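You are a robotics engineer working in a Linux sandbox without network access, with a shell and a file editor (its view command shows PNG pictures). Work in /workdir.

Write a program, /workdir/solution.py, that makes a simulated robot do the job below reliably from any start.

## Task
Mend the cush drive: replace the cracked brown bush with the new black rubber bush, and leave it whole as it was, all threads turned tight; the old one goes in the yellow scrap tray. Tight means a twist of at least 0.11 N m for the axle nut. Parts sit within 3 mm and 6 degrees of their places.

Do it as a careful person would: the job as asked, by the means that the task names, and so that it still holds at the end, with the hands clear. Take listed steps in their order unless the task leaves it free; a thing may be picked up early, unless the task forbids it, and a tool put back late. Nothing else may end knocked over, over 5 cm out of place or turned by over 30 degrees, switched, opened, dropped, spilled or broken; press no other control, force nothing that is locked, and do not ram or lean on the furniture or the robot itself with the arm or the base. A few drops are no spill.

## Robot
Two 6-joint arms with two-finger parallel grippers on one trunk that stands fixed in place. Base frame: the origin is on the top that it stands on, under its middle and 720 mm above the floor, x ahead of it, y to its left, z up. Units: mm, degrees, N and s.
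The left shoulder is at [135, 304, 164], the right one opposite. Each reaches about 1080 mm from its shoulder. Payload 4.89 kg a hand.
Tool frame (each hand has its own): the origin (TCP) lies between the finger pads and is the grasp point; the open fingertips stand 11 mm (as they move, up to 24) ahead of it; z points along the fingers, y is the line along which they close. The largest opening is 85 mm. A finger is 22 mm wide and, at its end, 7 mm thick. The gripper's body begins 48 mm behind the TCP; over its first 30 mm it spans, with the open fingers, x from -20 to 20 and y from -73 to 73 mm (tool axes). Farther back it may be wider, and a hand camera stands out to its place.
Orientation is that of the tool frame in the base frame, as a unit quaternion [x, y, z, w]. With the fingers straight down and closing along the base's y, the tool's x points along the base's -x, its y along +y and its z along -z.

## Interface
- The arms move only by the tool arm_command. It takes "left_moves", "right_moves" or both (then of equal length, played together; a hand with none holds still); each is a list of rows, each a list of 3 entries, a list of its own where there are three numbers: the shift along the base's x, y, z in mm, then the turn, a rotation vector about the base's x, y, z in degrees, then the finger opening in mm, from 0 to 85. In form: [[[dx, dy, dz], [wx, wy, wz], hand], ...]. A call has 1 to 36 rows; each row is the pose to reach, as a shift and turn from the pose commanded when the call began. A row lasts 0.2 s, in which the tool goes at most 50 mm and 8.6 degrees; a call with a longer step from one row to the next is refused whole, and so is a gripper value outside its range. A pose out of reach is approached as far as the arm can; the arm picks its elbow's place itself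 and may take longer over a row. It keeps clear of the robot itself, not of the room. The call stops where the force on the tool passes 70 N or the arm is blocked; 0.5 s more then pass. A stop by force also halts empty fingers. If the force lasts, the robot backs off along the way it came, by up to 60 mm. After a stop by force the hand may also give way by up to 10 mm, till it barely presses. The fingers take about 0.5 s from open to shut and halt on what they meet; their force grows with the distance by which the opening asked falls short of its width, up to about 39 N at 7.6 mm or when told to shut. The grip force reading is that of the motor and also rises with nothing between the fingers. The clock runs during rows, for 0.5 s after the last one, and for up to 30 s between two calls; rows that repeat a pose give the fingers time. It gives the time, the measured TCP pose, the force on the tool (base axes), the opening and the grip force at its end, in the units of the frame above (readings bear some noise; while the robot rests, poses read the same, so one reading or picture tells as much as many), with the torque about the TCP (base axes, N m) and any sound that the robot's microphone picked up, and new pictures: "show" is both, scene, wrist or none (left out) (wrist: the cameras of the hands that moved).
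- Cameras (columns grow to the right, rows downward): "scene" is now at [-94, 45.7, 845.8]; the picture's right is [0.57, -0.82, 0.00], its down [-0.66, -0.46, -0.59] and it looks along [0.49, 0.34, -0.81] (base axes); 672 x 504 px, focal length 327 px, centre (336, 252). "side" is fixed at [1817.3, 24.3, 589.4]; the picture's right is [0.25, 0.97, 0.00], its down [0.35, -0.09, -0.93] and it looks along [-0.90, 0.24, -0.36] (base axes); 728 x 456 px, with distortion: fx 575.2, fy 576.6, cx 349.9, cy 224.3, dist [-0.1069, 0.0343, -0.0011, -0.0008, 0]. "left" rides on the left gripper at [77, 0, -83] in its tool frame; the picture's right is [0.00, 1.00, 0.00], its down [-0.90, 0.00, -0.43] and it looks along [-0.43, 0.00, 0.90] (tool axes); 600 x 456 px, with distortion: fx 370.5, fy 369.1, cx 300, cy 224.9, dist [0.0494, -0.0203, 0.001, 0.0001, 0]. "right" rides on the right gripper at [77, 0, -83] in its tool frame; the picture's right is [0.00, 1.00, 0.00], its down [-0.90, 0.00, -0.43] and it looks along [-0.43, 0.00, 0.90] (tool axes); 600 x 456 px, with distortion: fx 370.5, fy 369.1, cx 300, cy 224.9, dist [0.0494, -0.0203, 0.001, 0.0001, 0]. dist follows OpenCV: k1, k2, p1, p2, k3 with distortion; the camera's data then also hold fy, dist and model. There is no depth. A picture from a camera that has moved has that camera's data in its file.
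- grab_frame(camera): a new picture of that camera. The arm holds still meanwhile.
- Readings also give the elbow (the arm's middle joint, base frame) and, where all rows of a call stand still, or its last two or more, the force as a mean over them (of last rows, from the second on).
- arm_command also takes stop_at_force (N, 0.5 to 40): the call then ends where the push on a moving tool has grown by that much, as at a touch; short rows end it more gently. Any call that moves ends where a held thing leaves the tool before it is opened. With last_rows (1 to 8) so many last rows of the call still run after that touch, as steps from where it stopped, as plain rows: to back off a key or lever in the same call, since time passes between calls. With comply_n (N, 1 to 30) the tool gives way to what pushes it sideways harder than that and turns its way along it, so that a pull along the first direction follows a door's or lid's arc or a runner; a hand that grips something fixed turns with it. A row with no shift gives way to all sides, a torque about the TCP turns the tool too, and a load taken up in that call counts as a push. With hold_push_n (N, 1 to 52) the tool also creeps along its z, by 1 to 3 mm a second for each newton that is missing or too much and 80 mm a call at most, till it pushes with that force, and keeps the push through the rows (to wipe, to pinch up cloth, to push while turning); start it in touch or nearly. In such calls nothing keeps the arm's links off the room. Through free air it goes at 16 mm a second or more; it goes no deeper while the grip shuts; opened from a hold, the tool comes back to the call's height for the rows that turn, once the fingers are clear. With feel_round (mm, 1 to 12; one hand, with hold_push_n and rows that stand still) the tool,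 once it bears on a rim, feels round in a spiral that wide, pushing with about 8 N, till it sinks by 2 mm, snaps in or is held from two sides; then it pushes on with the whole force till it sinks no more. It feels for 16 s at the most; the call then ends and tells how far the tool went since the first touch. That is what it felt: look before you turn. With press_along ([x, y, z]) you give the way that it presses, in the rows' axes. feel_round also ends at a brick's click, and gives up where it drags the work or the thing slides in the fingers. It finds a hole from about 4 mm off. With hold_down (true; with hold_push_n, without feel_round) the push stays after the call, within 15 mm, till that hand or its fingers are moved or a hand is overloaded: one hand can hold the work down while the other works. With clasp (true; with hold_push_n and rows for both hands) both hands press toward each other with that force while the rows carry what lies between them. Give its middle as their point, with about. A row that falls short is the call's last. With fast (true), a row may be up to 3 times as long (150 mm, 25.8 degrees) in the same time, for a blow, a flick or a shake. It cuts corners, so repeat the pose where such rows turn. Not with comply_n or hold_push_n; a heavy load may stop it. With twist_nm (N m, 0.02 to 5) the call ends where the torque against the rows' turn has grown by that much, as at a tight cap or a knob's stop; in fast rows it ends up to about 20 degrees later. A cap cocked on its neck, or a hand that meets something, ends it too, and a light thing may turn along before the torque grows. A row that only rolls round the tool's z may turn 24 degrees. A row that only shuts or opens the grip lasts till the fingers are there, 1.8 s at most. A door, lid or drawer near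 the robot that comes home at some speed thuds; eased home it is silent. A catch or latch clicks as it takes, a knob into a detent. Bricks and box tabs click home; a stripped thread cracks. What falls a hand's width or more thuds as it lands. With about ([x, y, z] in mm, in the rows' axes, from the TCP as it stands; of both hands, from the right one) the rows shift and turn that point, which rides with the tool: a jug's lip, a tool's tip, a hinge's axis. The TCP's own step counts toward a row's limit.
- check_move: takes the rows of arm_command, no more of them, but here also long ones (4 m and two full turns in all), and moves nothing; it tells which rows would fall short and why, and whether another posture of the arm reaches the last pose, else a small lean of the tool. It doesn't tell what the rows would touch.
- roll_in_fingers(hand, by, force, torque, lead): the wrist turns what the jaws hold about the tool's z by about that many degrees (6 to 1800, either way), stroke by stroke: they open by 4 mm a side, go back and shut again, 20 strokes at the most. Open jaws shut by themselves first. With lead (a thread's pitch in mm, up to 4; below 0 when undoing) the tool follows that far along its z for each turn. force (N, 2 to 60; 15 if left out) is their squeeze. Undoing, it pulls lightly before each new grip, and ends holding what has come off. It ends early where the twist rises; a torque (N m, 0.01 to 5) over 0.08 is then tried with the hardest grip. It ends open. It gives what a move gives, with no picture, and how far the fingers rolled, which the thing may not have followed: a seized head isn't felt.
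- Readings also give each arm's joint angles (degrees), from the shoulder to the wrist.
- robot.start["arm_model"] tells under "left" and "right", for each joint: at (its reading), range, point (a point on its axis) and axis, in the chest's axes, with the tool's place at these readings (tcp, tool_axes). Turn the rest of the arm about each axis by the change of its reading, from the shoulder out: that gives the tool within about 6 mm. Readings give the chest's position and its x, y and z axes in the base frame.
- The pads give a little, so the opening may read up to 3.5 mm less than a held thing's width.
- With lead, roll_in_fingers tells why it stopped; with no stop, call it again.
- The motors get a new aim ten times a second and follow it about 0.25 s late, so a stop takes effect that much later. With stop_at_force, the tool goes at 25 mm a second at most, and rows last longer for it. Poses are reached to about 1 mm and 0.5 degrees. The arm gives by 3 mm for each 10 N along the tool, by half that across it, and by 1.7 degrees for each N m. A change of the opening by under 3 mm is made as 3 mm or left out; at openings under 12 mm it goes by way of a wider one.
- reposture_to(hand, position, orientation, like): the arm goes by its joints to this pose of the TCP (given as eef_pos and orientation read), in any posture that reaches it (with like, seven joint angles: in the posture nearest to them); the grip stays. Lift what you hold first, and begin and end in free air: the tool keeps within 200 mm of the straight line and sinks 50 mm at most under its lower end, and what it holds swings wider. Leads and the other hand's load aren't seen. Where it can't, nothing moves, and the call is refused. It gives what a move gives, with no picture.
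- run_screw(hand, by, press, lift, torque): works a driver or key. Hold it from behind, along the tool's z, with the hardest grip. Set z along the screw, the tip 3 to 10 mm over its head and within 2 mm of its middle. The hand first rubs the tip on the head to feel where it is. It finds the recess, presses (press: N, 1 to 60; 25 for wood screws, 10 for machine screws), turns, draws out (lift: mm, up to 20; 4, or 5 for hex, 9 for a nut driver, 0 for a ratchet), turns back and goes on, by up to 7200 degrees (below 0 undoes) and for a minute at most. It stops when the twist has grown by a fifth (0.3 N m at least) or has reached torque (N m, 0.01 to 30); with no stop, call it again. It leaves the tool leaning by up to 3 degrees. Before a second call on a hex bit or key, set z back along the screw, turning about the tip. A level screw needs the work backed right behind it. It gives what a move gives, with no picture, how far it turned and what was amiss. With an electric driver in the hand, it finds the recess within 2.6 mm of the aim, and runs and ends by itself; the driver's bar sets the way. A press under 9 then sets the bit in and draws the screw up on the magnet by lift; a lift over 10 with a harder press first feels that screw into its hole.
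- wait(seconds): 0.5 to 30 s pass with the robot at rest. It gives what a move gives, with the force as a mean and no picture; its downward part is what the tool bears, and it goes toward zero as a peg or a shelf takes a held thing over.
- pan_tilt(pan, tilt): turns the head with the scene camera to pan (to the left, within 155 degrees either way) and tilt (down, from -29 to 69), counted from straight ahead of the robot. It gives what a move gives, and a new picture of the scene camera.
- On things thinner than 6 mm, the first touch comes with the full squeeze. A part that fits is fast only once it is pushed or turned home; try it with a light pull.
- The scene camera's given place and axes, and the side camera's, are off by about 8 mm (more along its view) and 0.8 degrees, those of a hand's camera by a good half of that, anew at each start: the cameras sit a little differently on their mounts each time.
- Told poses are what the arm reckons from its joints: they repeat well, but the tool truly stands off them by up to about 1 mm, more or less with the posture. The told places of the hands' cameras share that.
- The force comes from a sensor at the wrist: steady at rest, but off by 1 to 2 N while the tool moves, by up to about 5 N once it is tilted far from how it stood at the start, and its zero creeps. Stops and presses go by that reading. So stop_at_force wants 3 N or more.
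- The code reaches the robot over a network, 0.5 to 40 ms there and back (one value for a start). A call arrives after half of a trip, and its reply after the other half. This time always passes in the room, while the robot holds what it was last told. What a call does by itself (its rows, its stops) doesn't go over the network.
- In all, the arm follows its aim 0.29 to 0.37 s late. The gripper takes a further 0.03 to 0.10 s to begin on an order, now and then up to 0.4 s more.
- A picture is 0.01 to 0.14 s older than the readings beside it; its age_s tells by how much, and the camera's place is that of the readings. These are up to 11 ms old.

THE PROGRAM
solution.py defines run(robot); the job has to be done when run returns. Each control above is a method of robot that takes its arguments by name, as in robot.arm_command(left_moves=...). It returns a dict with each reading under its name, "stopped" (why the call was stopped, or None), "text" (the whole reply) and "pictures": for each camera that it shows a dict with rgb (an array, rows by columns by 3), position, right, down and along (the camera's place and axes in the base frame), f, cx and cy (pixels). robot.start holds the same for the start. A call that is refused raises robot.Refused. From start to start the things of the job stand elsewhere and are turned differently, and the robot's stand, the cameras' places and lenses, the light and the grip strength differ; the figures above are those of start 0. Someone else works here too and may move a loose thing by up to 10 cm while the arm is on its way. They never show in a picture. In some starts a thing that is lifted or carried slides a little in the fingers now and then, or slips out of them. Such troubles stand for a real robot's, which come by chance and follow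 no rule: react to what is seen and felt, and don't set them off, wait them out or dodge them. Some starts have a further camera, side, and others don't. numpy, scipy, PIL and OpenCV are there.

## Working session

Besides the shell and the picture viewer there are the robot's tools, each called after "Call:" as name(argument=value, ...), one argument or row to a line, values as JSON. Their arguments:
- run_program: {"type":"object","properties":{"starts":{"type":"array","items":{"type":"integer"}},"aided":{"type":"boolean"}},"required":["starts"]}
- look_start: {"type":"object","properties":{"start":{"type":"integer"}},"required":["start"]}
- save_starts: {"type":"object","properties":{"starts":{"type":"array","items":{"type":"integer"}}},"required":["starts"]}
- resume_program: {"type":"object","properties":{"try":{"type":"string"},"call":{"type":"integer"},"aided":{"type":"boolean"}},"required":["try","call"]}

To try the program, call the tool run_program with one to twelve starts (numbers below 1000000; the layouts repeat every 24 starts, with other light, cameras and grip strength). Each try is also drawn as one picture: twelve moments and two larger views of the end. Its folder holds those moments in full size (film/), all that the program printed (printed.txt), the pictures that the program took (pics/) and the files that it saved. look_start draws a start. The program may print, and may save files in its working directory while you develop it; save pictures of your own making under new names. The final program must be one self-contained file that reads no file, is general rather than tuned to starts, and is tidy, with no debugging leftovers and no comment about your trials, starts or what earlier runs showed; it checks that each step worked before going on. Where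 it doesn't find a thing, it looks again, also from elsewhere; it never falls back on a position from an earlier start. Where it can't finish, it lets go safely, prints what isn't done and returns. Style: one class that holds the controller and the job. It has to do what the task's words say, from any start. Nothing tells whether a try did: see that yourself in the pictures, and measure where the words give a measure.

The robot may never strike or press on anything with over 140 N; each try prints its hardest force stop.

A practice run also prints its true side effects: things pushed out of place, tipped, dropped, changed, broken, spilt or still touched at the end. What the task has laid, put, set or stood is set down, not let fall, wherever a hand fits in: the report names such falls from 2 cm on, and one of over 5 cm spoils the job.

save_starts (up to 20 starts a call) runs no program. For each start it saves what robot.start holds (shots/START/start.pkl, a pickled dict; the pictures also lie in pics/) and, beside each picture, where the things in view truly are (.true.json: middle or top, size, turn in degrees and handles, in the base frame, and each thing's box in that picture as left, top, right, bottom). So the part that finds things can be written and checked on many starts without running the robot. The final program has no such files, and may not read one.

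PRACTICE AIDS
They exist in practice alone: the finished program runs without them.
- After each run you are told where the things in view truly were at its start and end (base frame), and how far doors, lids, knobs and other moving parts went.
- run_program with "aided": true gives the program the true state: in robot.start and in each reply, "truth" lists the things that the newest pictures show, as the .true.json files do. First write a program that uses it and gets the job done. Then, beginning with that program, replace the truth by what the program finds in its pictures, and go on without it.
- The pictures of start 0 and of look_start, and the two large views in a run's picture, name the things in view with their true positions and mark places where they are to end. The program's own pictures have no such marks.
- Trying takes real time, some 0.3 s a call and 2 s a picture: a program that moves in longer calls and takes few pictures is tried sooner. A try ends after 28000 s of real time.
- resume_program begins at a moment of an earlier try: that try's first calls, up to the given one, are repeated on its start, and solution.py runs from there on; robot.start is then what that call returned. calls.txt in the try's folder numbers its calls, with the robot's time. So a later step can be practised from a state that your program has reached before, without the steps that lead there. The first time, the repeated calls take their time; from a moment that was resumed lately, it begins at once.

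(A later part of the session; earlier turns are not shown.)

```bash
cd /workdir; ls runs/013_start1 | head -80 | tr '\n' ' '; cut -c1-200 runs/013_start1/log.txt | head -190
```

```text
01_survey.pkl 02_survey.pkl 03_calibrate.pkl 04_calibrate.pkl 05_calibrate.pkl 06_calibrate.pkl 07_see_loose_bush.pkl 08_see_fitted_nut.pkl 09_see_loose_nut.pkl 10_see_fitted_washer.pkl 11_see_loose_washer.pkl 12_see_fitted_spacer.pkl 13_see_loose_spacer.pkl 14_see_fitted_carrier.pkl 15_see_loose_carrier.pkl 16_find_cracked_bush.pkl 17_see_fitted_bush.pkl 18_carry_to_tray_bush.pkl 19_see_loose_bush.pkl 20_locate_tray.pkl 21_see_loose_bush.pkl 22_see_loose_bush.pkl 23_match.pkl 24_see_loose_bush.pkl 25_see_fitted_bush.pkl 26_see_loose_carrier.pkl 27_square_up_carrier.pkl 28_see_fitted_carrier.pkl 29_see_loose_spacer.pkl 30_see_fitted_spacer.pkl 31_see_loose_washer.pkl 32_see_fitted_washer.pkl 33_see_loose_nut.pkl 34_see_fitted_nut.pkl calls.txt film film.png log.txt pics printed.txt solution.py survey ()
  . 1.3 [421.7, 515.8, 400.3] y0.0 e [-0.4 -0.1  0.3] F [0.1, 0.5, -0.8] Tz -0.03 o 85.2   
  . 2.9 [429.3, 380.2, 400.0] y0.0 e [-0.7  0.2  0. ] F [-0.2, 0.1, -0.6] Tz 0.0 o 85.2   
  PIC v01 eye [-0.1  0.1 -0.2] ('bush', [735.0, 250.0, 12.0], -64.0, 0)
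  . 5.4 [719.7, 379.6, 399.8] y0.0 e [-0.3 -0.4 -0.2] F [-0.5, 0.1, -0.2] Tz -0.02 o 85.2   
  PIC v02 eye [0.1 0.8 0.3] ('bush', [735.0, 250.0, 12.0], -64.0, 0) ('tray', [920.0, 375.0, 15.0], 0.0, 0)
  sprockets ((v01,v02),0)
  -> sprockets ([699.7, 375.6, 65.7])  cpu0.1
  calibrate ([699.7, 375.6, 65.7],(v01,v02))
    . 7.0 [699.4, 375.7, 300.1] y0.0 e [-0.3  0.1  0.1] F [0.2, 0.1, -0.2] Tz -0.01 o 85.2   
    PIC v03 eye [-0.2  0.4  0.2] ('bush', [735.0, 250.0, 12.0], -64.0, 0) ('tray', [920.0, 375.0, 15.0], 0.0, 0)
    . 13.6 [695.9, 377.7, 184.6] y120.0 e [ 0.2  0.5 -0.4] F [-0.6, -0.2, 0.0] Tz 0.01 o 85.2   
    PIC v04 eye [ 1.4  0.3 -0.1] ('bush', [735.0, 250.0, 12.0], -64.0, 0) ('tray', [920.0, 375.0, 15.0], 0.0, 0)
    . 17.7 [695.7, 377.4, 184.6] y0.0 e [-0.   0.2 -0.4] F [-0.1, 0.1, 0.2] Tz -0.01 o 85.2   
    PIC v05 eye [-0.   0.4 -0.2] ('bush', [735.0, 250.0, 12.0], -64.0, 0) ('tray', [920.0, 375.0, 15.0], 0.0, 0)
    . 21.8 [695.8, 376.9, 185.1] y-120.0 e [ 0.1 -0.3  0.1] F [-0.4, -0.2, 0.1] Tz 0.01 o 85.2   
    PIC v06 eye [ 0.8  1.7 -0.2] ('bush', [735.0, 250.0, 12.0], -64.0, 0) ('tray', [920.0, 375.0, 15.0], 0.0, 0)
  -> calibrate True ([700.2, 374.6, 0.0],-0.14)[0.47 0.44 7.12 0.17 0.45 0.35] cpu3.0
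  locate_tray ((v01,v02))
  -> locate_tray None ([922.8, 374.2, 0.0],0.00) cpu0.0
  locate (new bush,(v01,v02))
    candidates (v01,new bush)
    -> candidates ([734.2, 250.4, 12.0],[621.3, 440.0, 18.6])  cpu0.7
    see_loose (new bush,[734.2, 250.4, 12.0])
      . 30.5 [734.2, 250.3, 144.6] y105.3 e [ 0.  -0.1 -0.4] F [-0.3, 0.4, 0.3] Tz 0.01 o 85.2   
      PIC v07 eye [ 1.2  0.  -0.1] ('bush', [735.0, 250.0, 12.0], -64.0, 0) ('tray', [920.0, 375.0, 15.0], 0.0, 0)
      match (v07,new bush,[734.2, 250.4, 12.0],15)
      -> match (0.86,[735.3, 249.7, 12.0],yaw0.0 tilt0)  cpu0.0
    -> see_loose True ([735.3, 249.7, 12.0],yaw0.0 tilt0,False) cpu0.1
  -> locate None ([735.3, 249.7, 12.0],yaw0.0 tilt0,False) cpu0.8
  free_spot (sprocket carrier)
  -> free_spot [517.2, 374.6]  cpu0.0
  free_spot (spacer)
  -> free_spot [412.2, 296.6]  cpu0.0
  free_spot (washer)
  -> free_spot [577.2, 257.6]  cpu0.0
  free_spot (axle nut)
  -> free_spot [835.2, 272.6]  cpu0.0
take_off (axle nut)
  locate (axle nut)
    see_fitted (axle nut)
      . 31.8 [733.7, 250.5, 185.2] y105.3 e [-0.5  0.1  0.2] F [-0.2, 0.2, -0.5] Tz -0.02 o 85.2   
      . 35.6 [700.2, 375.0, 185.2] y0.0 e [-0.   0.4  0.2] F [0.1, -0.2, -0.2] Tz -0.03 o 85.2   
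      PIC v08 eye [-0.1  0.3 -0.3] ('bush', [735.0, 250.0, 12.0], -64.0, 0) ('tray', [920.0, 375.0, 15.0], 0.0, 0)
    -> see_fitted True ([700.2, 374.6, 102.0],yaw0.7 tilt0,True) cpu0.1
  -> locate None ([700.2, 374.6, 102.0],yaw0.7 tilt0,True) cpu0.1
  pick (axle nut)
    . 40.5 [699.9, 374.9, 159.9] y-149.3 e [-0.3  0.3  0.4] F [-0.2, 0.3, 0.4] Tz -0.02 o 30.3   
    . 42.8 [700.3, 374.9, 125.0] y-149.3 e [0.1 0.3 0.5] F [-0.5, 0.1, 0.3] Tz 0.0 o 30.3 {'stop_at_force': 8}  
    . 43.8 [700.3, 374.8, 124.9] y-149.3 e [0.1 0.2 0.4] F [-0.1, -0.2, 0.5] Tz 0.03 o 16.8   
    screw_off ()
      . 44.8 [700.3, 374.8, 124.9] y-149.3 e [ 0.1  0.2 -2.6] F [1.2, 0.2, -7.6] Tz 0.01 o 16.8   
      . 45.6 [700.3, 374.8, 124.9] y-149.3 e [0.1 0.2 0.4] F [-1.0, 0.0, 0.5] Tz 0.02 o 16.8   
      . 49.2 [700.4, 374.6, 126.0] y174.3 e [0.2 0.  0.2] F [-0.1, 0.7, 0.2] Tz 0.0 o 16.8   
      . 50.2 [700.4, 374.6, 126.0] y174.3 e [ 0.2  0.  -2.8] F [1.2, 0.9, -8.0] Tz 0.0 o 16.8   
      . 51.1 [700.4, 374.6, 126.0] y174.3 e [0.2 0.  0.2] F [-1.0, 0.4, -1.0] Tz 0.0 o 16.8   
      . 51.9 [700.4, 374.6, 126.1] y174.3 e [0.2 0.  0.3] F [-0.2, 0.4, 0.2] Tz -0.02 o 29.1   
      . 55.3 [700.4, 374.6, 125.9] y-125.7 e [0.2 0.  0.1] F [-0.3, 0.7, 0.0] Tz 0.0 o 29.1   
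      . 56.7 [700.3, 374.7, 126.0] y-125.7 e [0.  0.1 0.1] F [-1.1, 1.0, 0.2] Tz -0.03 o 16.8   
      . 60.1 [700.5, 374.7, 126.9] y174.1 e [ 0.2  0.1 -0.2] F [-0.2, 0.4, -0.3] Tz 0.0 o 16.8   
      . 61.1 [700.5, 374.7, 126.9] y174.1 e [ 0.2  0.1 -3.2] F [0.6, 0.6, -8.2] Tz 0.0 o 16.8   
      . 61.9 [700.5, 374.7, 126.9] y174.1 e [ 0.2  0.1 -0.2] F [-1.4, 0.7, -1.2] Tz 0.0 o 16.8   
      . 62.9 [700.5, 374.7, 126.9] y174.1 e [ 0.2  0.1 -0.2] F [-0.4, 0.6, 0.0] Tz -0.02 o 29.1   
      . 66.3 [700.5, 374.7, 126.9] y-125.9 e [ 0.3  0.1 -0.2] F [-0.3, 0.8, 0.0] Tz 0.01 o 29.1   
      . 67.7 [700.3, 374.8, 127.0] y-125.9 e [-0.   0.2 -0. ] F [-1.4, 1.5, 0.5] Tz -0.01 o 16.8   
      . 71.1 [700.1, 374.7, 128.0] y174.0 e [-0.2  0.1 -0.3] F [-0.7, 0.3, -0.2] Tz -0.03 o 16.8   
      . 72.1 [700.1, 374.7, 128.0] y174.0 e [-0.2  0.1 -3.3] F [0.7, 0.4, -6.0] Tz -0.01 o 16.8   
      . 72.9 [700.1, 374.7, 128.0] y174.0 e [-0.2  0.1 -0.3] F [-0.9, 0.3, -1.7] Tz -0.01 o 16.8   
      . 74.0 [700.1, 374.7, 128.1] y174.0 e [-0.2  0.1 -0.2] F [-0.3, 0.3, -0.1] Tz -0.03 o 29.1   
      . 77.5 [700.2, 374.7, 128.4] y-126.0 e [-0.   0.1  0.1] F [0.0, 0.2, -0.3] Tz -0.01 o 29.1   
      . 78.8 [700.1, 374.8, 128.4] y-126.0 e [-0.1  0.2  0.1] F [-0.5, 0.5, -0.1] Tz -0.01 o 16.8   
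      . 82.3 [700.0, 374.5, 129.3] y174.2 e [-0.2 -0.1 -0.3] F [0.1, -0.1, -0.1] Tz -0.04 o 16.8   
      . 83.3 [700.0, 374.5, 129.4] y174.2 e [-0.2 -0.1 -3.2] F [0.9, 0.0, -8.3] Tz 0.01 o 16.8   
      . 84.1 [700.0, 374.5, 129.3] y174.2 e [-0.2 -0.1 -0.3] F [-0.7, -0.2, -1.5] Tz 0.0 o 16.8   
      . 85.1 [700.0, 374.5, 129.4] y174.2 e [-0.2 -0.1 -0.2] F [-0.2, 0.0, -0.3] Tz -0.02 o 29.1   
      . 88.5 [700.1, 374.4, 129.4] y-125.8 e [-0.1 -0.2 -0.2] F [-0.4, -0.1, 0.0] Tz -0.01 o 29.1   
      . 89.5 [700.0, 374.5, 129.5] y-125.8 e [-0.2 -0.  -0. ] F [-0.8, 0.5, 0.3] Tz -0.02 o 16.8   
      . 92.9 [700.1, 374.7, 130.7] y174.0 e [-0.1  0.2 -0.1] F [-0.2, 0.2, 0.0] Tz 0.0 o 16.8   
      . 94.0 [700.1, 374.7, 130.7] y174.0 e [-0.1  0.2 -3.1] F [0.7, 0.6, -8.1] Tz -0.01 o 16.8   
      . 94.8 [700.1, 374.7, 130.7] y174.0 e [-0.1  0.2 -0.1] F [-1.0, 0.4, -1.5] Tz 0.0 o 16.8   
      . 95.8 [700.2, 374.7, 130.7] y174.0 e [ 0.   0.2 -0.1] F [-0.2, 0.3, 0.0] Tz -0.01 o 29.1   
      . 99.3 [700.4, 374.3, 131.1] y-126.0 e [ 0.2 -0.3  0.3] F [0.0, 0.0, 0.1] Tz -0.01 o 29.1   
      . 100.3 [700.3, 374.4, 131.2] y-126.0 e [ 0.  -0.1  0.3] F [-0.8, 0.4, 0.2] Tz -0.04 o 16.8   
      . 103.7 [700.1, 374.8, 132.6] y174.0 e [-0.2  0.3  0.5] F [-0.1, 0.2, 0.5] Tz -0.05 o 16.8   
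      . 104.7 [700.1, 374.8, 132.6] y174.0 e [-0.2  0.3 -2.5] F [1.4, 0.2, -8.0] Tz -0.01 o 16.8   
      . 105.5 [700.1, 374.8, 132.6] y174.0 e [-0.2  0.3  0.5] F [-0.7, 0.2, -0.7] Tz -0.02 o 16.8   
      . 106.5 [700.1, 374.8, 132.6] y174.0 e [-0.2  0.3  0.5] F [0.1, 0.1, 0.0] Tz -0.03 o 29.1   
      . 110.0 [700.2, 374.7, 132.5] y-126.0 e [-0.   0.1  0.4] F [-0.2, 0.2, 0.5] Tz -0.01 o 29.1   
      . 111.0 [700.0, 374.8, 132.5] y-126.0 e [-0.2  0.2  0.3] F [-0.9, 0.6, 0.5] Tz -0.03 o 16.8   
      . 114.4 [700.2, 374.6, 133.5] y174.2 e [-0. -0.  0.] F [0.0, 0.5, 0.0] Tz -0.03 o 16.8   
      . 115.4 [700.2, 374.6, 133.5] y174.2 e [-0. -0. -3.] F [1.0, 0.6, -8.2] Tz 0.0 o 16.8   
      . 116.2 [700.2, 374.6, 133.5] y174.2 e [-0. -0.  0.] F [-0.8, 0.4, -1.2] Tz -0.01 o 16.8   
      . 117.2 [700.3, 374.7, 133.5] y174.2 e [0.1 0.1 0. ] F [-0.1, 0.5, -0.2] Tz -0.03 o 29.1   
      . 120.6 [700.3, 374.5, 133.3] y-125.8 e [ 0.1 -0.1 -0.2] F [-0.1, -0.3, 0.1] Tz -0.02 o 29.1   
      . 121.7 [700.3, 374.6, 133.4] y-125.8 e [ 0.  0. -0.] F [-0.6, 0.2, 0.2] Tz -0.03 o 16.8   
      . 125.1 [700.1, 374.5, 134.7] y174.0 e [-0.2 -0.1  0. ] F [-0.3, 0.1, -0.3] Tz -0.03 o 16.8   
      . 126.1 [699.9, 374.4, 137.9] y174.0 e [-0.4 -0.2  0.2] F [-0.3, -0.1, -0.3] Tz -0.02 o 16.8   
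  -> pick True  cpu0.2
  lay_aside (axle nut)
    . 126.9 [700.0, 374.5, 147.4] y174.0 e [-0.3 -0.1 -0.1] F [0.0, 0.4, -1.1] Tz -0.02 o 16.8   
    . 132.3 [835.0, 273.0, 76.1] y0.0 e [-0.2  0.4 -0.4] F [-0.4, 0.8, 0.3] Tz 0.01 o 16.8   
    set_down (axle nut,0)
      . 135.4 [835.0, 272.8, 29.6] y0.0 e [-0.2  0.1  0. ] F [-0.3, 0.5, 0.3] Tz -0.01 o 16.8 {'stop_at_force': 4} row 12 : the force on the tool changed by as much as  
      . 136.2 [835.0, 272.8, 29.5] y0.0 e [-0.2  0.1 -0.1] F [-0.2, 0.6, 0.3] Tz -0.01 o 31.2   
    -> set_down True  cpu0.0
  locate (axle nut)
    see_loose (axle nut,[835.0, 272.7, 6.0])
      . 137.8 [835.0, 272.6, 145.0] y0.0 e [-0.2 -0.1  0. ] F [0.0, 0.2, -0.5] Tz -0.02 o 31.2   
      . 139.2 [835.0, 272.6, 145.0] y0.0 e [ 0.  -0.1  0. ] F [0.3, -0.1, -0.5] Tz -0.02 o 85.2   
      PIC v09 eye [0.1 0.3 0.4] ('bush', [735.0, 250.0, 12.0], -64.0, 0) ('nut', [835.0, 273.0, 6.0], 90.0, 0) ('tray', [920.0, 375.0, 15.0], 0.0, 0)
      match (v09,axle nut,[835.0, 272.7, 6.0],15)
      -> match (0.91,[835.0, 272.5, 6.0],yaw29.7 tilt0)  cpu0.0
      match (v09,spacer,[835.0, 272.5, 6.0],6)
      -> match (0.67,[834.8, 272.8, 6.0],yaw0.0 tilt0)  cpu0.0
    -> see_loose True ([835.0, 272.5, 6.0],yaw29.7 tilt0,False) cpu0.1
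  -> locate None ([835.0, 272.5, 6.0],yaw29.7 tilt0,False) cpu0.1
take_off (washer)
  locate (washer)
    see_fitted (washer)
      . 140.3 [834.8, 272.5, 185.0] y0.0 e [-0.2 -0.2  0. ] F [-0.1, -0.2, -0.3] Tz -0.01 o 85.2   
      . 142.1 [699.7, 374.9, 185.0] y0.0 e [-0.5  0.3  0. ] F [0.2, 0.0, 0.2] Tz -0.01 o 85.2   
      PIC v10 eye [-0.4  0.6  0.1] ('bush', [735.0, 250.0, 12.0], -64.0, 0) ('nut', [835.0, 273.0, 6.0], 90.0, 0) ('tray', [920.0, 375.0, 15.0], 0.0, 0)
    -> see_fitted True ([700.2, 374.6, 92.5],yaw0.0 tilt0,True) cpu0.1
  -> locate None ([700.2, 374.6, 92.5],yaw0.0 tilt0,True) cpu0.1
  pick (washer)
    . 143.2 [700.4, 374.6, 148.3] y-0.1 e [ 0.2  0.  -0.7] F [-0.6, 0.1, 0.0] Tz -0.01 o 46.5   
    . 145.2 [700.1, 374.7, 114.1] y-0.1 e [-0.1  0.1  0.1] F [0.3, -0.2, 0.4] Tz 0.0 o 46.5 {'stop_at_force': 8}  
    . 146.3 [700.1, 374.7, 114.3] y-0.1 e [-0.1  0.1  0.3] F [0.2, -0.5, 1.6] Tz 0.0 o 32.1   
  -> pick True  cpu0.0
  lay_aside (washer)
    . 147.5 [700.1, 374.5, 144.2] y-0.1 e [-0.1 -0.1  0.2] F [0.4, -0.2, -0.4] Tz -0.04 o 32.1   
    . 149.9 [576.9, 257.2, 72.7] y0.0 e [-0.3 -0.4 -0.3] F [0.2, 0.2, -0.7] Tz -0.01 o 32.1   
    set_down (washer,0)
      . 153.0 [577.4, 257.7, 24.9] y0.0 e [0.3 0.2 0. ] F [0.1, 0.5, 0.7] Tz -0.02 o 32.1 {'stop_at_force': 4} row 12 : the force on the tool changed by as much as  
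      . 153.8 [577.4, 257.7, 24.8] y0.0 e [ 0.3  0.2 -0.1] F [0.0, 0.7, 0.0] Tz -0.01 o 45.6   
    -> set_down True  cpu0.0
  locate (washer)
    see_loose (washer,[577.4, 257.8, 3.5])
      . 155.4 [576.8, 257.6, 144.7] y0.0 e [-0.3  0.1 -0.3] F [-0.2, 0.2, -0.6] Tz -0.02 o 45.6   
      . 156.8 [577.0, 257.7, 145.1] y0.0 e [-0.4 -0.1  0.1] F [-0.1, 0.1, -1.1] Tz -0.03 o 85.2   
      PIC v11 eye [-0.1  0.6  0. ] ('washer', [577.0, 258.0, 4.0], 0.0, 0) ('bush', [735.0, 250.0, 12.0], -64.0, 0) ('nut', [835.0, 273.0, 6.0], 90.0, 0) ('tray', [920.0, 375.0, 15.0], 0.0, 0)
      match (v11,washer,[577.4, 257.8, 3.5],15)
      -> match (0.97,[577.3, 257.3, 3.5],yaw0.0 tilt0)  cpu0.0
    -> see_loose True ([577.3, 257.3, 3.5],yaw0.0 tilt0,False) cpu0.1
  -> locate None ([577.3, 257.3, 3.5],yaw0.0 tilt0,False) cpu0.1
take_off (spacer)
  locate (spacer)
    see_fitted (spacer)
      . 157.9 [577.0, 257.7, 184.5] y0.0 e [-0.2 -0.1 -0.5] F [0.1, -0.1, -0.4] Tz -0.01 o 85.2   
      . 159.7 [700.5, 375.6, 184.5] y0.0 e [ 0.3  1.  -0.5] F [-0.5, 0.3, -0.1] Tz 0.0 o 85.2   
      PIC v12 eye [-0.2  0.6  0.2] ('washer', [577.0, 258.0, 4.0], 0.0, 0) ('bush', [735.0, 250.0, 12.0], -64.0, 0) ('nut', [835.0, 273.0, 6.0], 90.0, 0) ('tray', [920.0, 375.0, 15.0], 0.0, 0)
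    -> see_fitted True ([700.2, 374.6, 83.0],yaw0.0 tilt0,True) cpu0.1
  -> locate None ([700.2, 374.6, 83.0],yaw0.0 tilt0,True) cpu0.1
  pick (spacer)
    . 161.0 [700.4, 374.5, 139.1] y-0.1 e [ 0.2 -0.1  0.1] F [0.4, 0.2, -0.2] Tz -0.02 o 37.5   
    . 163.2 [700.5, 374.2, 103.3] y-0.1 e [ 0.3 -0.4  0.3] F [0.1, 0.3, 0.6] Tz 0.0 o 37.5 {'stop_at_force': 8}  
    . 164.2 [700.5, 374.2, 103.5] y-0.1 e [ 0.3 -0.4  0.5] F [0.0, 0.5, 0.7] Tz -0.01 o 22.8   
  -> pick True  cpu0.0
  lay_aside (spacer)
    . 165.9 [700.0, 374.4, 145.0] y-0.1 e [-0.2 -0.2  0. ] F [-0.1, -0.3, -0.5] Tz -0.03 o 22.8   
    . 169.5 [412.1, 296.2, 74.1] y0.0 e [-0.1 -0.4  0.1] F [0.5, -0.2, -0.6] Tz -0.02 o 22.8   
    set_down (spacer,0)
      . 172.5 [411.8, 296.1, 25.8] y0.0 e [-0.4 -0.4  0. ] F [-0.1, -0.1, 0.4] Tz -0.01 o 22.8 {'stop_at_force': 4} row 12 : the force on the tool changed by as much as  
      . 173.8 [411.8, 296.1, 25.8] y0.0 e [-0.4 -0.4  0. ] F [0.3, 0.0, 0.2] Tz -0.02 o 36.9   
    -> set_down True  cpu0.0
  locate (spacer)
    see_loose (spacer,[411.7, 296.1, 6.0])
      . 175.5 [411.8, 296.2, 146.0] y0.0 e [-0.4 -0.3  1. ] F [0.1, 0.5, 0.2] Tz -0.02 o 36.9   
      . 176.9 [411.9, 296.2, 145.1] y0.0 e [0.2 0.1 0.1] F [-0.4, 0.1, 0.3] Tz -0.03 o 85.2   
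      PIC v13 eye [-0.1  0.3  0. ] ('spacer', [411.0, 296.0, 6.0], 0.0, 0) ('washer', [577.0, 258.0, 4.0], 0.0, 0) ('bush', [735.0, 250.0, 12.0], -64.0, 0) ('nut', [835.0, 273.0, 6.0], 90.0, 0)
      match (v13,spacer,[411.7, 296.1, 6.0],15)
      -> match (0.91,[411.4, 296.3, 6.0],yaw0.0 tilt0)  cpu0.0
      match (v13,axle nut,[411.4, 296.3, 6.0],6)
      -> match (0.71,[411.0, 296.4, 6.0],yaw24.1 tilt0)  cpu0.0
    -> see_loose True ([411.4, 296.3, 6.0],yaw0.0 tilt0,False) cpu0.1
  -> locate None ([411.4, 296.3, 6.0],yaw0.0 tilt0,False) cpu0.1
take_off (sprocket carrier)
  locate (sprocket carrier)
    see_fitted (sprocket carrier)
      . 178.0 [411.4, 296.2, 185.2] y0.0 e [-0.4  0.   0.2] F [0.3, 0.5, -0.5] Tz -0.02 o 85.2   
      . 180.4 [700.3, 374.4, 184.5] y0.0 e [ 0.1 -0.2 -0.5] F [-0.3, 0.0, 0.3] Tz 0.01 o 85.2   
      PIC v14 eye [0.1 0.  0.1] ('spacer', [411.0, 296.0, 6.0], 0.0, 0) ('washer', [577.0, 258.0, 4.0], 0.0, 0) ('bush', [735.0, 250.0, 12.0], -64.0, 0) ('nut', [835.0, 273.0, 6.0], 90.0, 0) ('tray', 
    -> see_fitted True ([700.2, 374.6, 59.0],yaw-0.1 tilt0,True) cpu0.1
  -> locate None ([700.2, 374.6, 59.0],yaw-0.1 tilt0,True) cpu0.1
  pick (sprocket carrier)
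    . 181.8 [700.0, 374.6, 139.6] y-0.1 e [-0.2  0.   0.6] F [0.0, 0.4, 0.2] Tz -0.02 o 58.5   
    . 184.4 [700.6, 374.5, 89.5] y-0.1 e [ 0.4 -0.1  0. ] F [0.0, 0.2, 0.1] Tz 0.01 o 58.5 {'stop_at_force': 8}  
    . 185.4 [700.4, 374.6, 89.7] y-0.1 e [0.2 0.  0.2] F [-0.1, -0.3, 0.4] Tz 0.01 o 44.1   
  -> pick True  cpu0.0
  lay_aside (sprocket carrier)
```

View /workdir/runs/013_start1/film.png

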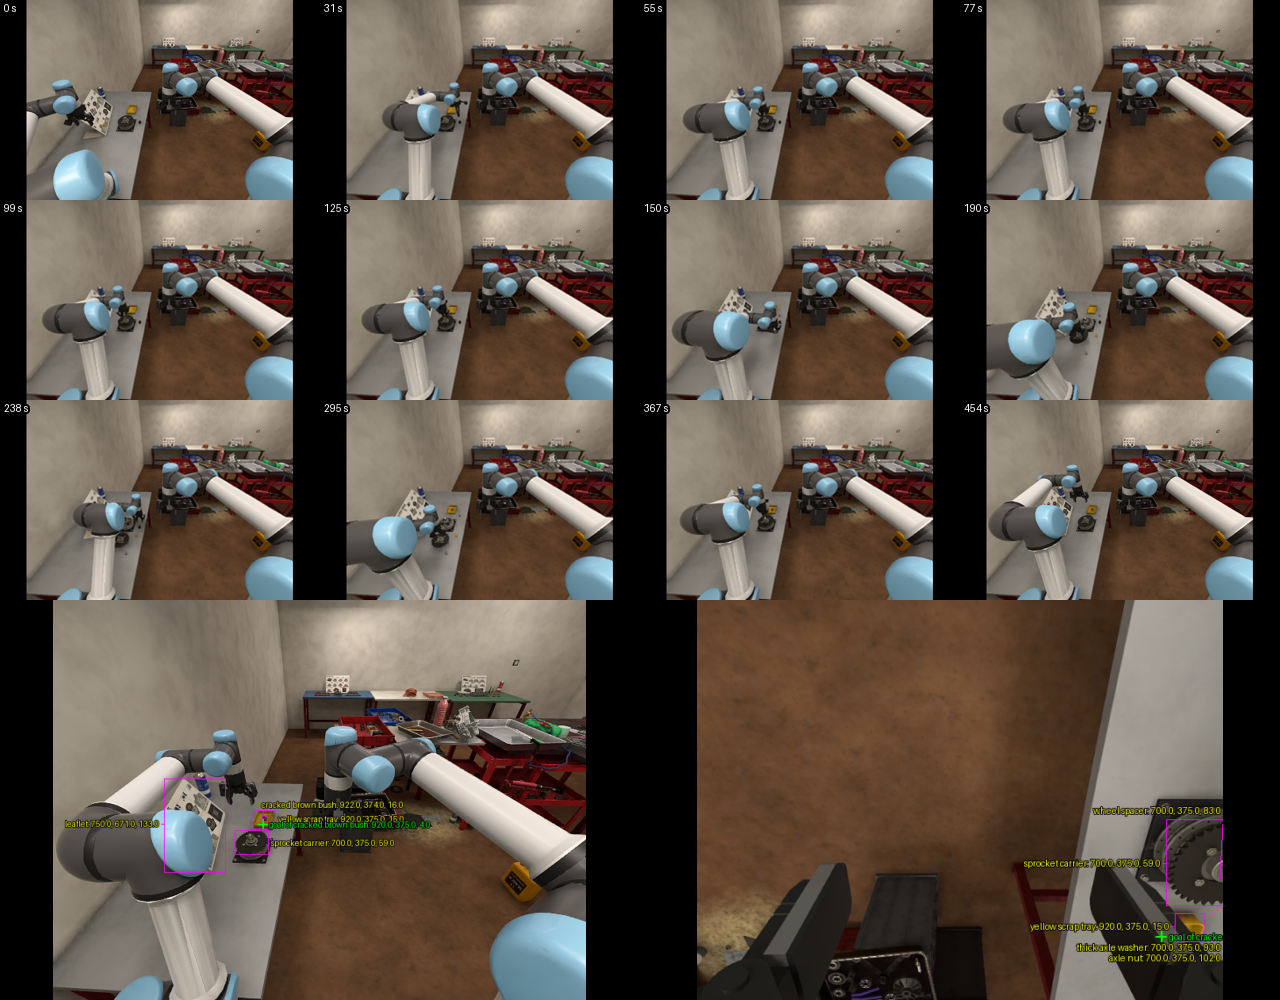

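```bash
cd /workdir; cat > dev/lg.sh <<'E'
#!/bin/bash
# lg.sh run from to : compact log
sed -n "${2:-1},${3:-\$}p" runs/$1/log.txt | sed -E "s/ eye \[[^]]*\].*//; s/cpu[0-9.]+//; s/: the force on the tool changed by as much as//; s/ e \[[^]]*\]//; s/^ +//; s/, /,/g; s/'//g; s/ +$//" | cut -c1-${W:-170}
E
chmod +x dev/lg.sh; dev/lg.sh 013_start1 190 420 | grep -v "^locate (\|^-> locate None\|^match\|^see_\|^-> pick True\|^-> set_down"
```

```text
lay_aside (sprocket carrier)
. 187.7 [700.0,374.8,167.4] y-0.1 F [-0.4,0.6,-5.9] Tz -0.01 o 44.1
. 190.3 [516.6,374.7,102.7] y-0.1 F [0.8,0.1,-5.5] Tz -0.02 o 44.1
set_down (sprocket carrier,0)
. 193.5 [517.2,375.1,48.2] y-0.1 F [-0.1,0.3,-5.9] Tz -0.01 o 44.1 {stop_at_force: 4} row 13
. 194.5 [517.2,375.1,48.2] y-0.1 F [-0.2,0.4,0.1] Tz -0.01 o 58.8
. 195.9 [516.6,374.4,145.5] y-0.1 F [0.2,0.7,0.3] Tz -0.03 o 58.8
. 197.0 [517.8,375.7,145.2] y0.0 F [0.7,0.7,-0.1] Tz -0.03 o 85.2
PIC v15
-> match (0.94,[516.9,375.2,18.0],yaw-0.2 tilt0)
-> see_loose True ([516.9,375.2,18.0],yaw-0.2 tilt0,False)
scrap ()
find_cracked_bush ()
. 198.8 [517.3,375.3,185.2] y0.0 F [-0.3,0.6,0.1] Tz -0.02 o 85.2
. 200.6 [700.5,374.2,185.0] y0.0 F [0.6,0.4,-0.4] Tz -0.02 o 85.2
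PIC v16
. 202.7 [728.3,346.0,144.8] y44.9 F [0.0,0.1,0.1] Tz 0.0 o 85.2
PIC v17
-> see_fitted True ([728.4,346.2,44.0],yaw0.0 tilt0,True)
pick (cracked bush)
. 206.0 [728.6,346.0,138.9] y-45.1 F [0.3,0.4,-0.4] Tz -0.01 o 40.5
. 209.4 [728.6,345.9,71.7] y-45.1 F [0.0,0.1,1.0] Tz 0.01 o 40.5 {stop_at_force: 8}
. 210.4 [728.7,346.0,71.9] y-45.1 F [0.7,0.8,1.2] Tz 0.01 o 26.1
. 212.4 [728.9,346.0,92.3] y-45.1 F [-0.2,0.4,-0.6] Tz -0.02 o 26.1   [heard: pop]
carry_to_tray (cracked bush)
. 214.5 [728.2,346.3,154.6] y-45.1 F [-0.5,0.4,-0.8] Tz -0.03 o 26.1
. 217.1 [922.8,374.3,87.5] y0.0 F [0.4,0.5,-0.2] Tz -0.01 o 26.1
PIC v18
over_tray (v18)
-> over_tray True
-> carry_to_tray True
set_down (cracked bush,4)
. 220.0 [922.8,373.9,43.5] y0.0 F [0.0,0.1,0.6] Tz 0.0 o 26.1 {stop_at_force: 4} row 11
. 221.3 [922.8,373.9,43.5] y0.0 F [-0.3,0.3,0.2] Tz 0.0 o 39.9
. 223.0 [922.6,374.5,144.9] y0.0 F [0.5,0.3,0.0] Tz -0.02 o 39.9
. 224.4 [922.7,374.5,144.9] y0.0 F [-0.1,0.2,-0.2] Tz -0.02 o 85.2
PIC v19
-> match (0.76,[922.1,374.0,16.0],yaw0.0 tilt0)
-> see_loose True ([922.1,374.0,16.0],yaw0.0 tilt0,False)
locate_tray ()
. 225.9 [922.5,373.6,229.7] y0.0 F [0.6,0.4,-0.3] Tz -0.02 o 85.2
. 226.9 [922.3,373.6,229.9] y0.0 F [0.1,0.6,-0.4] Tz -0.02 o 85.2
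PIC v20
-> locate_tray None ([922.3,375.1,0.0],0.00)
fit (new bush)
. 231.2 [735.3,250.1,144.7] y105.7 F [0.4,0.7,-0.1] Tz 0.0 o 85.2
PIC v21
-> match (0.86,[735.1,249.8,12.0],yaw0.0 tilt0)
-> see_loose True ([735.1,249.8,12.0],yaw0.0 tilt0,False)
pick (new bush)
. 235.3 [735.7,250.1,74.8] y0.0 F [0.0,0.1,0.2] Tz -0.01 o 39.9
. 237.5 [735.5,250.0,38.9] y0.0 F [0.0,0.0,-0.1] Tz -0.02 o 39.9 {stop_at_force: 8}
. 238.6 [735.4,250.2,40.0] y0.0 F [0.0,0.1,-0.4] Tz -0.01 o 15.9
. 239.6 [735.4,250.2,39.9] y0.0 F [0.0,0.2,-0.2] Tz -0.01 o 39.9
-> pick False
. 241.2 [734.5,250.2,145.1] y0.0 F [0.0,0.1,-0.3] Tz -0.03 o 39.9
. 245.0 [735.3,250.3,144.5] y105.8 F [0.5,0.3,0.3] Tz -0.04 o 84.9
PIC v22
-> match (0.00,None,None)
-> see_loose False ([735.5,250.1,12.5],yaw0.0 tilt0,False)
. 246.7 [735.0,250.2,249.9] y105.8 F [-0.1,0.1,0.1] Tz 0.0 o 84.9
. 250.5 [735.0,250.3,250.1] y0.0 F [0.0,0.5,0.2] Tz -0.01 o 84.9
PIC v23
candidates (v23,new bush)
-> candidates ([670.1,241.8,12.0],[671.4,340.7,58.0],[671.6,394.9,58.0])
. 254.5 [670.2,241.7,145.0] y77.2 F [0.3,0.7,0.3] Tz 0.0 o 84.9
PIC v24
-> match (0.86,[670.3,241.3,12.0],yaw0.0 tilt0)
-> see_loose True ([670.3,241.3,12.0],yaw0.0 tilt0,False)
pick (new bush)
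. 257.8 [670.2,241.2,74.7] y0.0 F [0.3,0.6,0.7] Tz 0.0 o 39.6
. 260.0 [670.8,241.3,39.2] y0.0 F [0.0,0.5,0.3] Tz 0.01 o 39.6 {stop_at_force: 8}
. 261.0 [670.8,241.3,39.4] y0.0 F [-0.3,0.6,0.8] Tz 0.0 o 26.1
insert (new bush)
. 262.8 [670.5,241.0,93.0] y0.0 F [0.2,0.7,-0.6] Tz -0.01 o 26.1
. 264.9 [728.7,345.8,155.1] y-45.1 F [0.3,0.4,-0.3] Tz -0.02 o 26.1
. 266.9 [729.0,345.6,92.9] y-45.1 F [-0.2,0.4,0.5] Tz -0.01 o 26.1
. 267.7 [727.8,346.6,93.0] y-45.1 F [0.0,0.4,0.0] Tz -0.02 o 26.1
. 268.5 [728.9,346.7,92.6] y-45.1 F [0.4,0.4,0.1] Tz -0.01 o 26.1
. 269.9 [728.8,346.3,83.0] y-45.1 F [-0.1,-0.3,0.1] Tz -0.03 o 26.1 {stop_at_force: 5} row 4  w
. 275.4 [727.9,345.8,72.9] y-45.3 F [0.8,0.3,1.0] Tz -0.02 o 26.1 {hold_push_n: 10,feel_round: 5} row 2 : it sank and bears again,or is held from two  [the left tool went
. 276.5 [728.4,345.8,72.7] y-45.3 F [0.2,1.0,1.1] Tz -0.01 o 26.1 {stop_at_force: 5} row 2  w
-> insert True
. 277.9 [727.6,346.0,72.7] y-45.3 F [0.2,0.7,-0.1] Tz -0.03 o 40.5
press_home (new bush)
. 278.9 [727.3,345.8,96.1] y-45.3 F [-0.3,-0.2,-0.5] Tz -0.03 o 40.5
. 279.9 [727.3,345.8,96.1] y-45.3 F [0.0,0.2,-0.1] Tz -0.02 o 0.0
. 280.7 [728.2,345.8,96.1] y-45.3 F [0.2,0.0,0.0] Tz -0.02 o 0.0
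. 282.2 [728.6,345.9,81.1] y-45.3 F [0.1,-0.2,1.2] Tz -0.02 o 0.0 {stop_at_force: 5} row 4  w
. 283.9 [728.9,346.1,80.6] y-45.3 F [-4.0,0.1,21.0] Tz -0.03 o 0.0 {hold_push_n: 20}
. 285.5 [728.7,345.9,79.9] y-45.3 F [-11.1,0.9,34.7] Tz -0.01 o 0.0 {hold_push_n: 35}  [heard: snap]
-> press_home True
. 286.7 [727.9,345.5,128.5] y-45.3 F [0.3,0.5,0.1] Tz -0.02 o 0.0
. 290.1 [727.7,346.1,127.8] y44.9 F [0.3,0.2,-0.1] Tz 0.0 o 85.2
PIC v25
-> see_fitted True ([728.4,346.2,44.0],yaw0.0 tilt0,True)
fit (sprocket carrier)
. 291.0 [727.8,346.2,145.5] y44.9 F [0.0,0.2,-0.2] Tz -0.02 o 85.2
. 293.0 [516.1,375.1,145.8] y0.0 F [0.9,0.3,0.2] Tz -0.02 o 85.2
PIC v26
-> match (0.92,[517.0,374.8,18.0],yaw-0.2 tilt0)
-> see_loose True ([517.0,374.8,18.0],yaw-0.2 tilt0,False)
pick (sprocket carrier)
. 295.0 [516.1,375.0,84.0] y-0.2 F [0.1,0.6,0.3] Tz 0.0 o 58.5
. 297.2 [516.9,375.0,49.0] y-0.2 F [0.1,0.3,-0.1] Tz -0.01 o 58.5 {stop_at_force: 8}
. 298.2 [516.8,374.9,49.0] y-0.2 F [0.7,0.2,0.0] Tz 0.05 o 44.1
insert (sprocket carrier)
. 300.1 [516.9,374.5,102.3] y-0.2 F [0.4,0.3,-5.7] Tz -0.02 o 44.1
. 302.7 [700.0,374.7,167.8] y-0.1 F [0.1,0.1,-5.6] Tz -0.01 o 44.1
square_up (sprocket carrier)
PIC v27
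. 304.3 [699.8,374.8,167.8] y-0.1 F [0.1,0.1,-5.2] Tz -0.01 o 44.1
-> square_up None [0.0,0.0,31.0]
. 305.1 [700.8,375.1,165.1] y-0.1 F [-0.4,0.2,-5.4] Tz 0.0 o 44.1
. 305.9 [699.7,373.7,165.0] y-0.1 F [-0.1,1.1,-4.9] Tz 0.0 o 44.1
. 306.7 [700.6,374.9,165.0] y-0.1 F [0.2,0.5,-5.1] Tz -0.01 o 44.1
. 310.6 [700.3,374.7,90.4] y-0.1 F [-0.2,0.1,-5.0] Tz -0.01 o 44.1 {stop_at_force: 8} row 16
-> insert True
. 311.6 [700.3,374.7,90.5] y-0.1 F [0.2,-0.2,0.0] Tz -0.02 o 58.8
. 313.0 [699.8,374.5,185.3] y-0.1 F [-0.2,0.6,-0.3] Tz -0.03 o 58.8
. 314.1 [700.9,374.5,184.9] y0.0 F [-0.4,0.7,-0.1] Tz -0.03 o 85.2
PIC v28
-> see_fitted True ([700.2,374.6,59.0],yaw-0.1 tilt0,True)
fit (spacer)
. 316.8 [411.2,296.6,144.6] y0.0 F [0.0,0.8,0.6] Tz 0.0 o 85.2
PIC v29
-> match (0.91,[411.1,296.2,6.0],yaw0.0 tilt0)
-> match (0.67,[410.3,296.5,6.0],yaw5.1 tilt0)
-> see_loose True ([411.1,296.2,6.0],yaw0.0 tilt0,False)
pick (spacer)
. 318.3 [410.8,296.5,61.0] y0.0 F [0.2,0.5,0.7] Tz -0.01 o 37.2
. 320.5 [411.4,296.9,26.0] y0.0 F [0.4,0.7,0.6] Tz -0.01 o 37.2 {stop_at_force: 8}
. 321.6 [411.4,296.9,26.0] y0.0 F [0.0,0.5,1.0] Tz -0.01 o 22.8
insert (spacer)
. 323.2 [410.8,296.9,74.1] y0.0 F [0.0,0.6,-0.6] Tz -0.01 o 22.8
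. 326.8 [700.9,375.2,145.3] y-0.1 F [-0.3,0.9,-0.3] Tz 0.0 o 22.8
. 327.6 [699.4,374.8,141.8] y-0.1 F [0.1,0.6,0.1] Tz -0.02 o 22.8
. 328.4 [701.2,374.9,142.1] y-0.1 F [0.1,0.4,-0.8] Tz -0.01 o 22.8
. 329.2 [700.0,374.8,141.8] y-0.1 F [0.1,0.5,-0.2] Tz -0.01 o 22.8
. 331.8 [700.2,374.4,103.2] y-0.1 F [0.1,0.7,0.1] Tz 0.0 o 22.8 {stop_at_force: 5} row 9  w
-> insert True
. 332.8 [700.2,374.4,103.2] y-0.1 F [0.1,0.5,-0.1] Tz 0.0 o 36.9
. 334.2 [699.7,374.2,184.6] y-0.1 F [0.1,0.4,-0.2] Tz -0.01 o 36.9
. 335.8 [699.7,374.3,185.4] y0.0 F [0.0,0.5,-0.4] Tz -0.02 o 85.2
PIC v30
-> see_fitted True ([700.2,374.6,83.0],yaw0.0 tilt0,True)
fit (washer)
. 337.9 [577.0,257.0,145.0] y0.0 F [-0.1,0.5,0.1] Tz -0.01 o 85.2
PIC v31
-> match (0.98,[577.3,257.6,3.5],yaw0.0 tilt0)
-> see_loose True ([577.3,257.6,3.5],yaw0.0 tilt0,False)
pick (washer)
. 339.4 [577.4,257.8,59.8] y0.0 F [-0.4,0.3,0.4] Tz -0.01 o 45.9
. 341.4 [577.3,257.9,25.3] y0.0 F [0.5,0.6,-0.2] Tz 0.01 o 45.9 {stop_at_force: 8}
. 342.4 [577.3,257.8,25.4] y0.0 F [0.5,0.8,0.3] Tz -0.01 o 32.1
insert (washer)
. 344.1 [577.2,257.5,73.0] y0.0 F [0.3,0.3,0.0] Tz 0.0 o 32.1
. 346.5 [700.4,374.6,144.5] y-0.1 F [-0.5,0.3,-0.5] Tz 0.01 o 32.1
. 347.3 [700.1,374.4,141.0] y-0.1 F [0.0,0.2,-0.4] Tz -0.01 o 32.1
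. 349.4 [700.3,374.4,114.7] y-0.1 F [0.0,0.8,0.9] Tz -0.01 o 32.1 {stop_at_force: 5} row 7  w
-> insert True
. 350.4 [700.3,374.4,114.6] y-0.1 F [0.4,0.6,0.2] Tz -0.01 o 45.6
. 351.6 [699.9,374.5,185.2] y-0.1 F [0.0,0.1,-0.8] Tz -0.03 o 45.6
. 352.6 [700.0,374.5,185.0] y0.0 F [0.0,0.4,-0.7] Tz -0.03 o 85.2
PIC v32
-> see_fitted True ([700.2,374.6,92.5],yaw0.0 tilt0,True)
fit (axle nut)
. 354.5 [835.1,271.9,144.7] y0.0 F [-0.5,0.2,0.1] Tz 0.01 o 85.2
PIC v33
-> match (0.93,[834.9,272.6,6.0],yaw30.0 tilt0)
-> match (0.69,[835.2,272.5,6.0],yaw0.0 tilt0)
-> see_loose True ([834.9,272.6,6.0],yaw30.0 tilt0,False)
pick (axle nut)
. 356.5 [834.9,272.1,63.5] y-0.0 F [0.0,0.3,-0.1] Tz 0.0 o 30.3
. 358.7 [835.3,272.7,28.2] y-0.0 F [-0.1,0.3,-0.1] Tz 0.02 o 30.3 {stop_at_force: 8}
. 359.7 [835.3,272.8,28.2] y-0.0 F [0.0,0.5,0.0] Tz 0.02 o 16.8
insert (axle nut)
. 361.3 [834.9,272.6,76.7] y-0.0 F [0.3,0.3,-0.6] Tz -0.01 o 16.8
. 366.5 [699.7,375.1,147.5] y165.0 F [0.3,0.5,0.6] Tz 0.0 o 16.8
. 367.3 [700.8,374.8,144.7] y165.0 F [0.0,0.5,0.4] Tz 0.01 o 16.8
```

```bash
cd /workdir; dev/lg.sh 013_start1 421 | grep -v "^locate (\|^-> locate None\|^match\|^see_\|^-> pick True\|^-> set_down" | cut -c1-120 | awk 'NR<12 || NR>22'; grep "calibrate True\|\->.*False\|heard" runs/013_start5/log.txt | grep -v "see_loose True" | cut -c1-200
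```

```text
. 368.1 [699.7,374.7,144.5] y165.0 F [-0.3,1.1,0.3] Tz 0.01 o 16.8
. 369.0 [699.7,374.7,144.4] y165.0 F [-0.1,0.9,0.3] Tz 0.0 o 16.8
. 370.5 [700.1,374.9,132.2] y165.0 F [-0.6,0.9,0.4] Tz 0.02 o 16.8 {stop_at_force: 5} row 4  w
-> insert True
screw_on ()
. 371.3 [700.1,374.9,132.2] y165.0 F [-0.4,1.0,0.1] Tz 0.02 o 16.8
. 374.9 [700.0,374.7,131.2] y-145.8 F [-0.2,0.7,3.4] Tz 0.01 o 16.8 {twist_nm: 0.15}
. 375.9 [700.1,374.5,130.1] y-145.8 F [-0.1,0.7,0.3] Tz -0.01 o 29.1
. 379.4 [700.2,374.7,130.0] y154.2 F [0.1,0.7,0.4] Tz -0.01 o 29.1
. 380.4 [700.2,374.7,130.0] y154.2 F [0.3,0.6,0.7] Tz 0.0 o 16.8
. 383.9 [700.1,374.7,128.9] y-146.1 F [0.1,0.7,0.1] Tz 0.02 o 16.8 {twist_nm: 0.15}
. 410.2 [700.6,374.7,125.3] y-146.0 F [0.2,0.6,0.2] Tz -0.02 o 16.8 {twist_nm: 0.15}
. 411.2 [700.6,374.7,125.3] y-146.0 F [-0.2,0.4,0.1] Tz 0.0 o 29.1
. 414.6 [700.6,374.8,125.0] y154.0 F [0.1,0.4,0.5] Tz -0.02 o 29.1
. 415.5 [700.6,374.5,125.8] y154.0 F [-0.7,0.8,2.4] Tz 0.0 o 16.8
. 422.9 [700.2,375.0,124.6] y-145.7 F [-0.5,0.9,3.1] Tz 0.01 o 16.8 {twist_nm: 0.15}
. 423.9 [700.4,374.8,123.6] y-145.7 F [0.1,0.3,0.1] Tz -0.01 o 29.1
. 427.3 [700.0,374.4,123.6] y154.3 F [-0.1,0.3,-0.5] Tz -0.01 o 29.1
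. 428.7 [700.4,374.5,124.7] y154.3 F [1.0,0.5,2.4] Tz -0.02 o 16.8
. 436.1 [700.2,374.8,123.8] y-146.1 F [-0.7,0.5,3.3] Tz 0.0 o 16.8 {twist_nm: 0.15}
. 437.1 [700.3,374.8,122.9] y-146.1 F [0.1,0.3,0.0] Tz -0.02 o 29.1
. 440.5 [700.4,374.7,122.6] y153.9 F [0.2,0.7,-0.2] Tz 0.01 o 29.1
. 441.9 [700.8,374.4,123.7] y153.9 F [-0.2,-0.3,3.3] Tz -0.03 o 16.8
. 443.7 [700.5,374.2,123.5] y110.5 F [0.7,0.8,0.7] Tz -0.2 o 16.8 {twist_nm: 0.15} row 7 : the torque grew by the amount
snug ()
. 444.5 [700.4,374.2,123.5] y109.0 F [0.1,0.3,0.2] Tz 0.21 o 16.8
. 445.3 [700.4,374.2,123.5] y107.5 F [0.6,0.3,-0.1] Tz 0.17 o 16.8
. 446.1 [700.4,374.2,123.5] y106.0 F [0.2,0.3,-0.5] Tz 0.27 o 17.1
-> snug True
. 447.2 [700.4,374.2,123.5] y106.0 F [0.0,0.6,-0.4] Tz -0.03 o 31.2
-> screw_on True
. 448.4 [699.9,374.3,184.9] y106.0 F [0.1,0.1,-0.2] Tz -0.02 o 31.2
. 452.2 [699.8,374.2,185.0] y0.0 F [0.2,0.3,0.0] Tz 0.0 o 85.2
PIC v34
-> see_fitted True ([700.2,374.6,102.0],yaw18.0 tilt0,True)
. 453.5 [699.6,374.8,300.2] y0.0 F [0.2,-0.2,-0.2] Tz -0.02 o 85.2
  -> calibrate True ([700.2, 374.7, 0.0],0.05)[-3.49 -3.73  4.25 -0.08  0.17  0.27] cpu2.9
  -> locate None ([519.7, 324.1, 12.0],yaw0.0 tilt0,False) cpu0.7
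  -> locate None ([570.6, 263.2, 6.0],yaw30.1 tilt0,False) cpu0.1
  -> locate None ([579.3, 341.5, 3.5],yaw0.0 tilt0,False) cpu0.1
  -> locate None ([562.0, 386.7, 6.0],yaw0.0 tilt0,False) cpu0.1
  -> locate None ([415.0, 392.1, 18.0],yaw0.1 tilt0,False) cpu0.8
    . 211.1 [728.7, 346.5, 91.9] y-45.0 e [ 0.2  0.1 -0.6] F [0.4, 0.1, -0.5] Tz -0.01 o 26.1   ['heard: pop']
  -> locate None ([923.9, 374.4, 16.0],yaw0.0 tilt0,False) cpu0.1
  -> locate None ([519.9, 324.1, 12.0],yaw0.0 tilt0,False) cpu0.1
  -> pick False  cpu0.0
    -> see_loose False ([520.0, 323.8, 12.1],yaw0.0 tilt0,False) cpu0.1
  -> locate None ([521.3, 389.2, 12.0],yaw0.0 tilt0,False) cpu0.8
    . 273.6 [728.9, 346.2, 79.6] y-44.5 e [0. 0. 0.] F [-6.8, 0.9, 34.5] Tz 0.04 o 0.0 {'hold_push_n': 35}  ['heard: snap']
  -> locate None ([415.2, 392.0, 18.0],yaw0.2 tilt0,False) cpu0.7
  -> locate None ([561.5, 386.6, 6.0],yaw0.0 tilt0,False) cpu0.1
  -> locate None ([579.4, 341.7, 3.5],yaw0.0 tilt0,False) cpu0.1
  -> locate None ([570.9, 263.4, 6.0],yaw30.4 tilt0,False) cpu0.1grep: warning: stray \ before -
```

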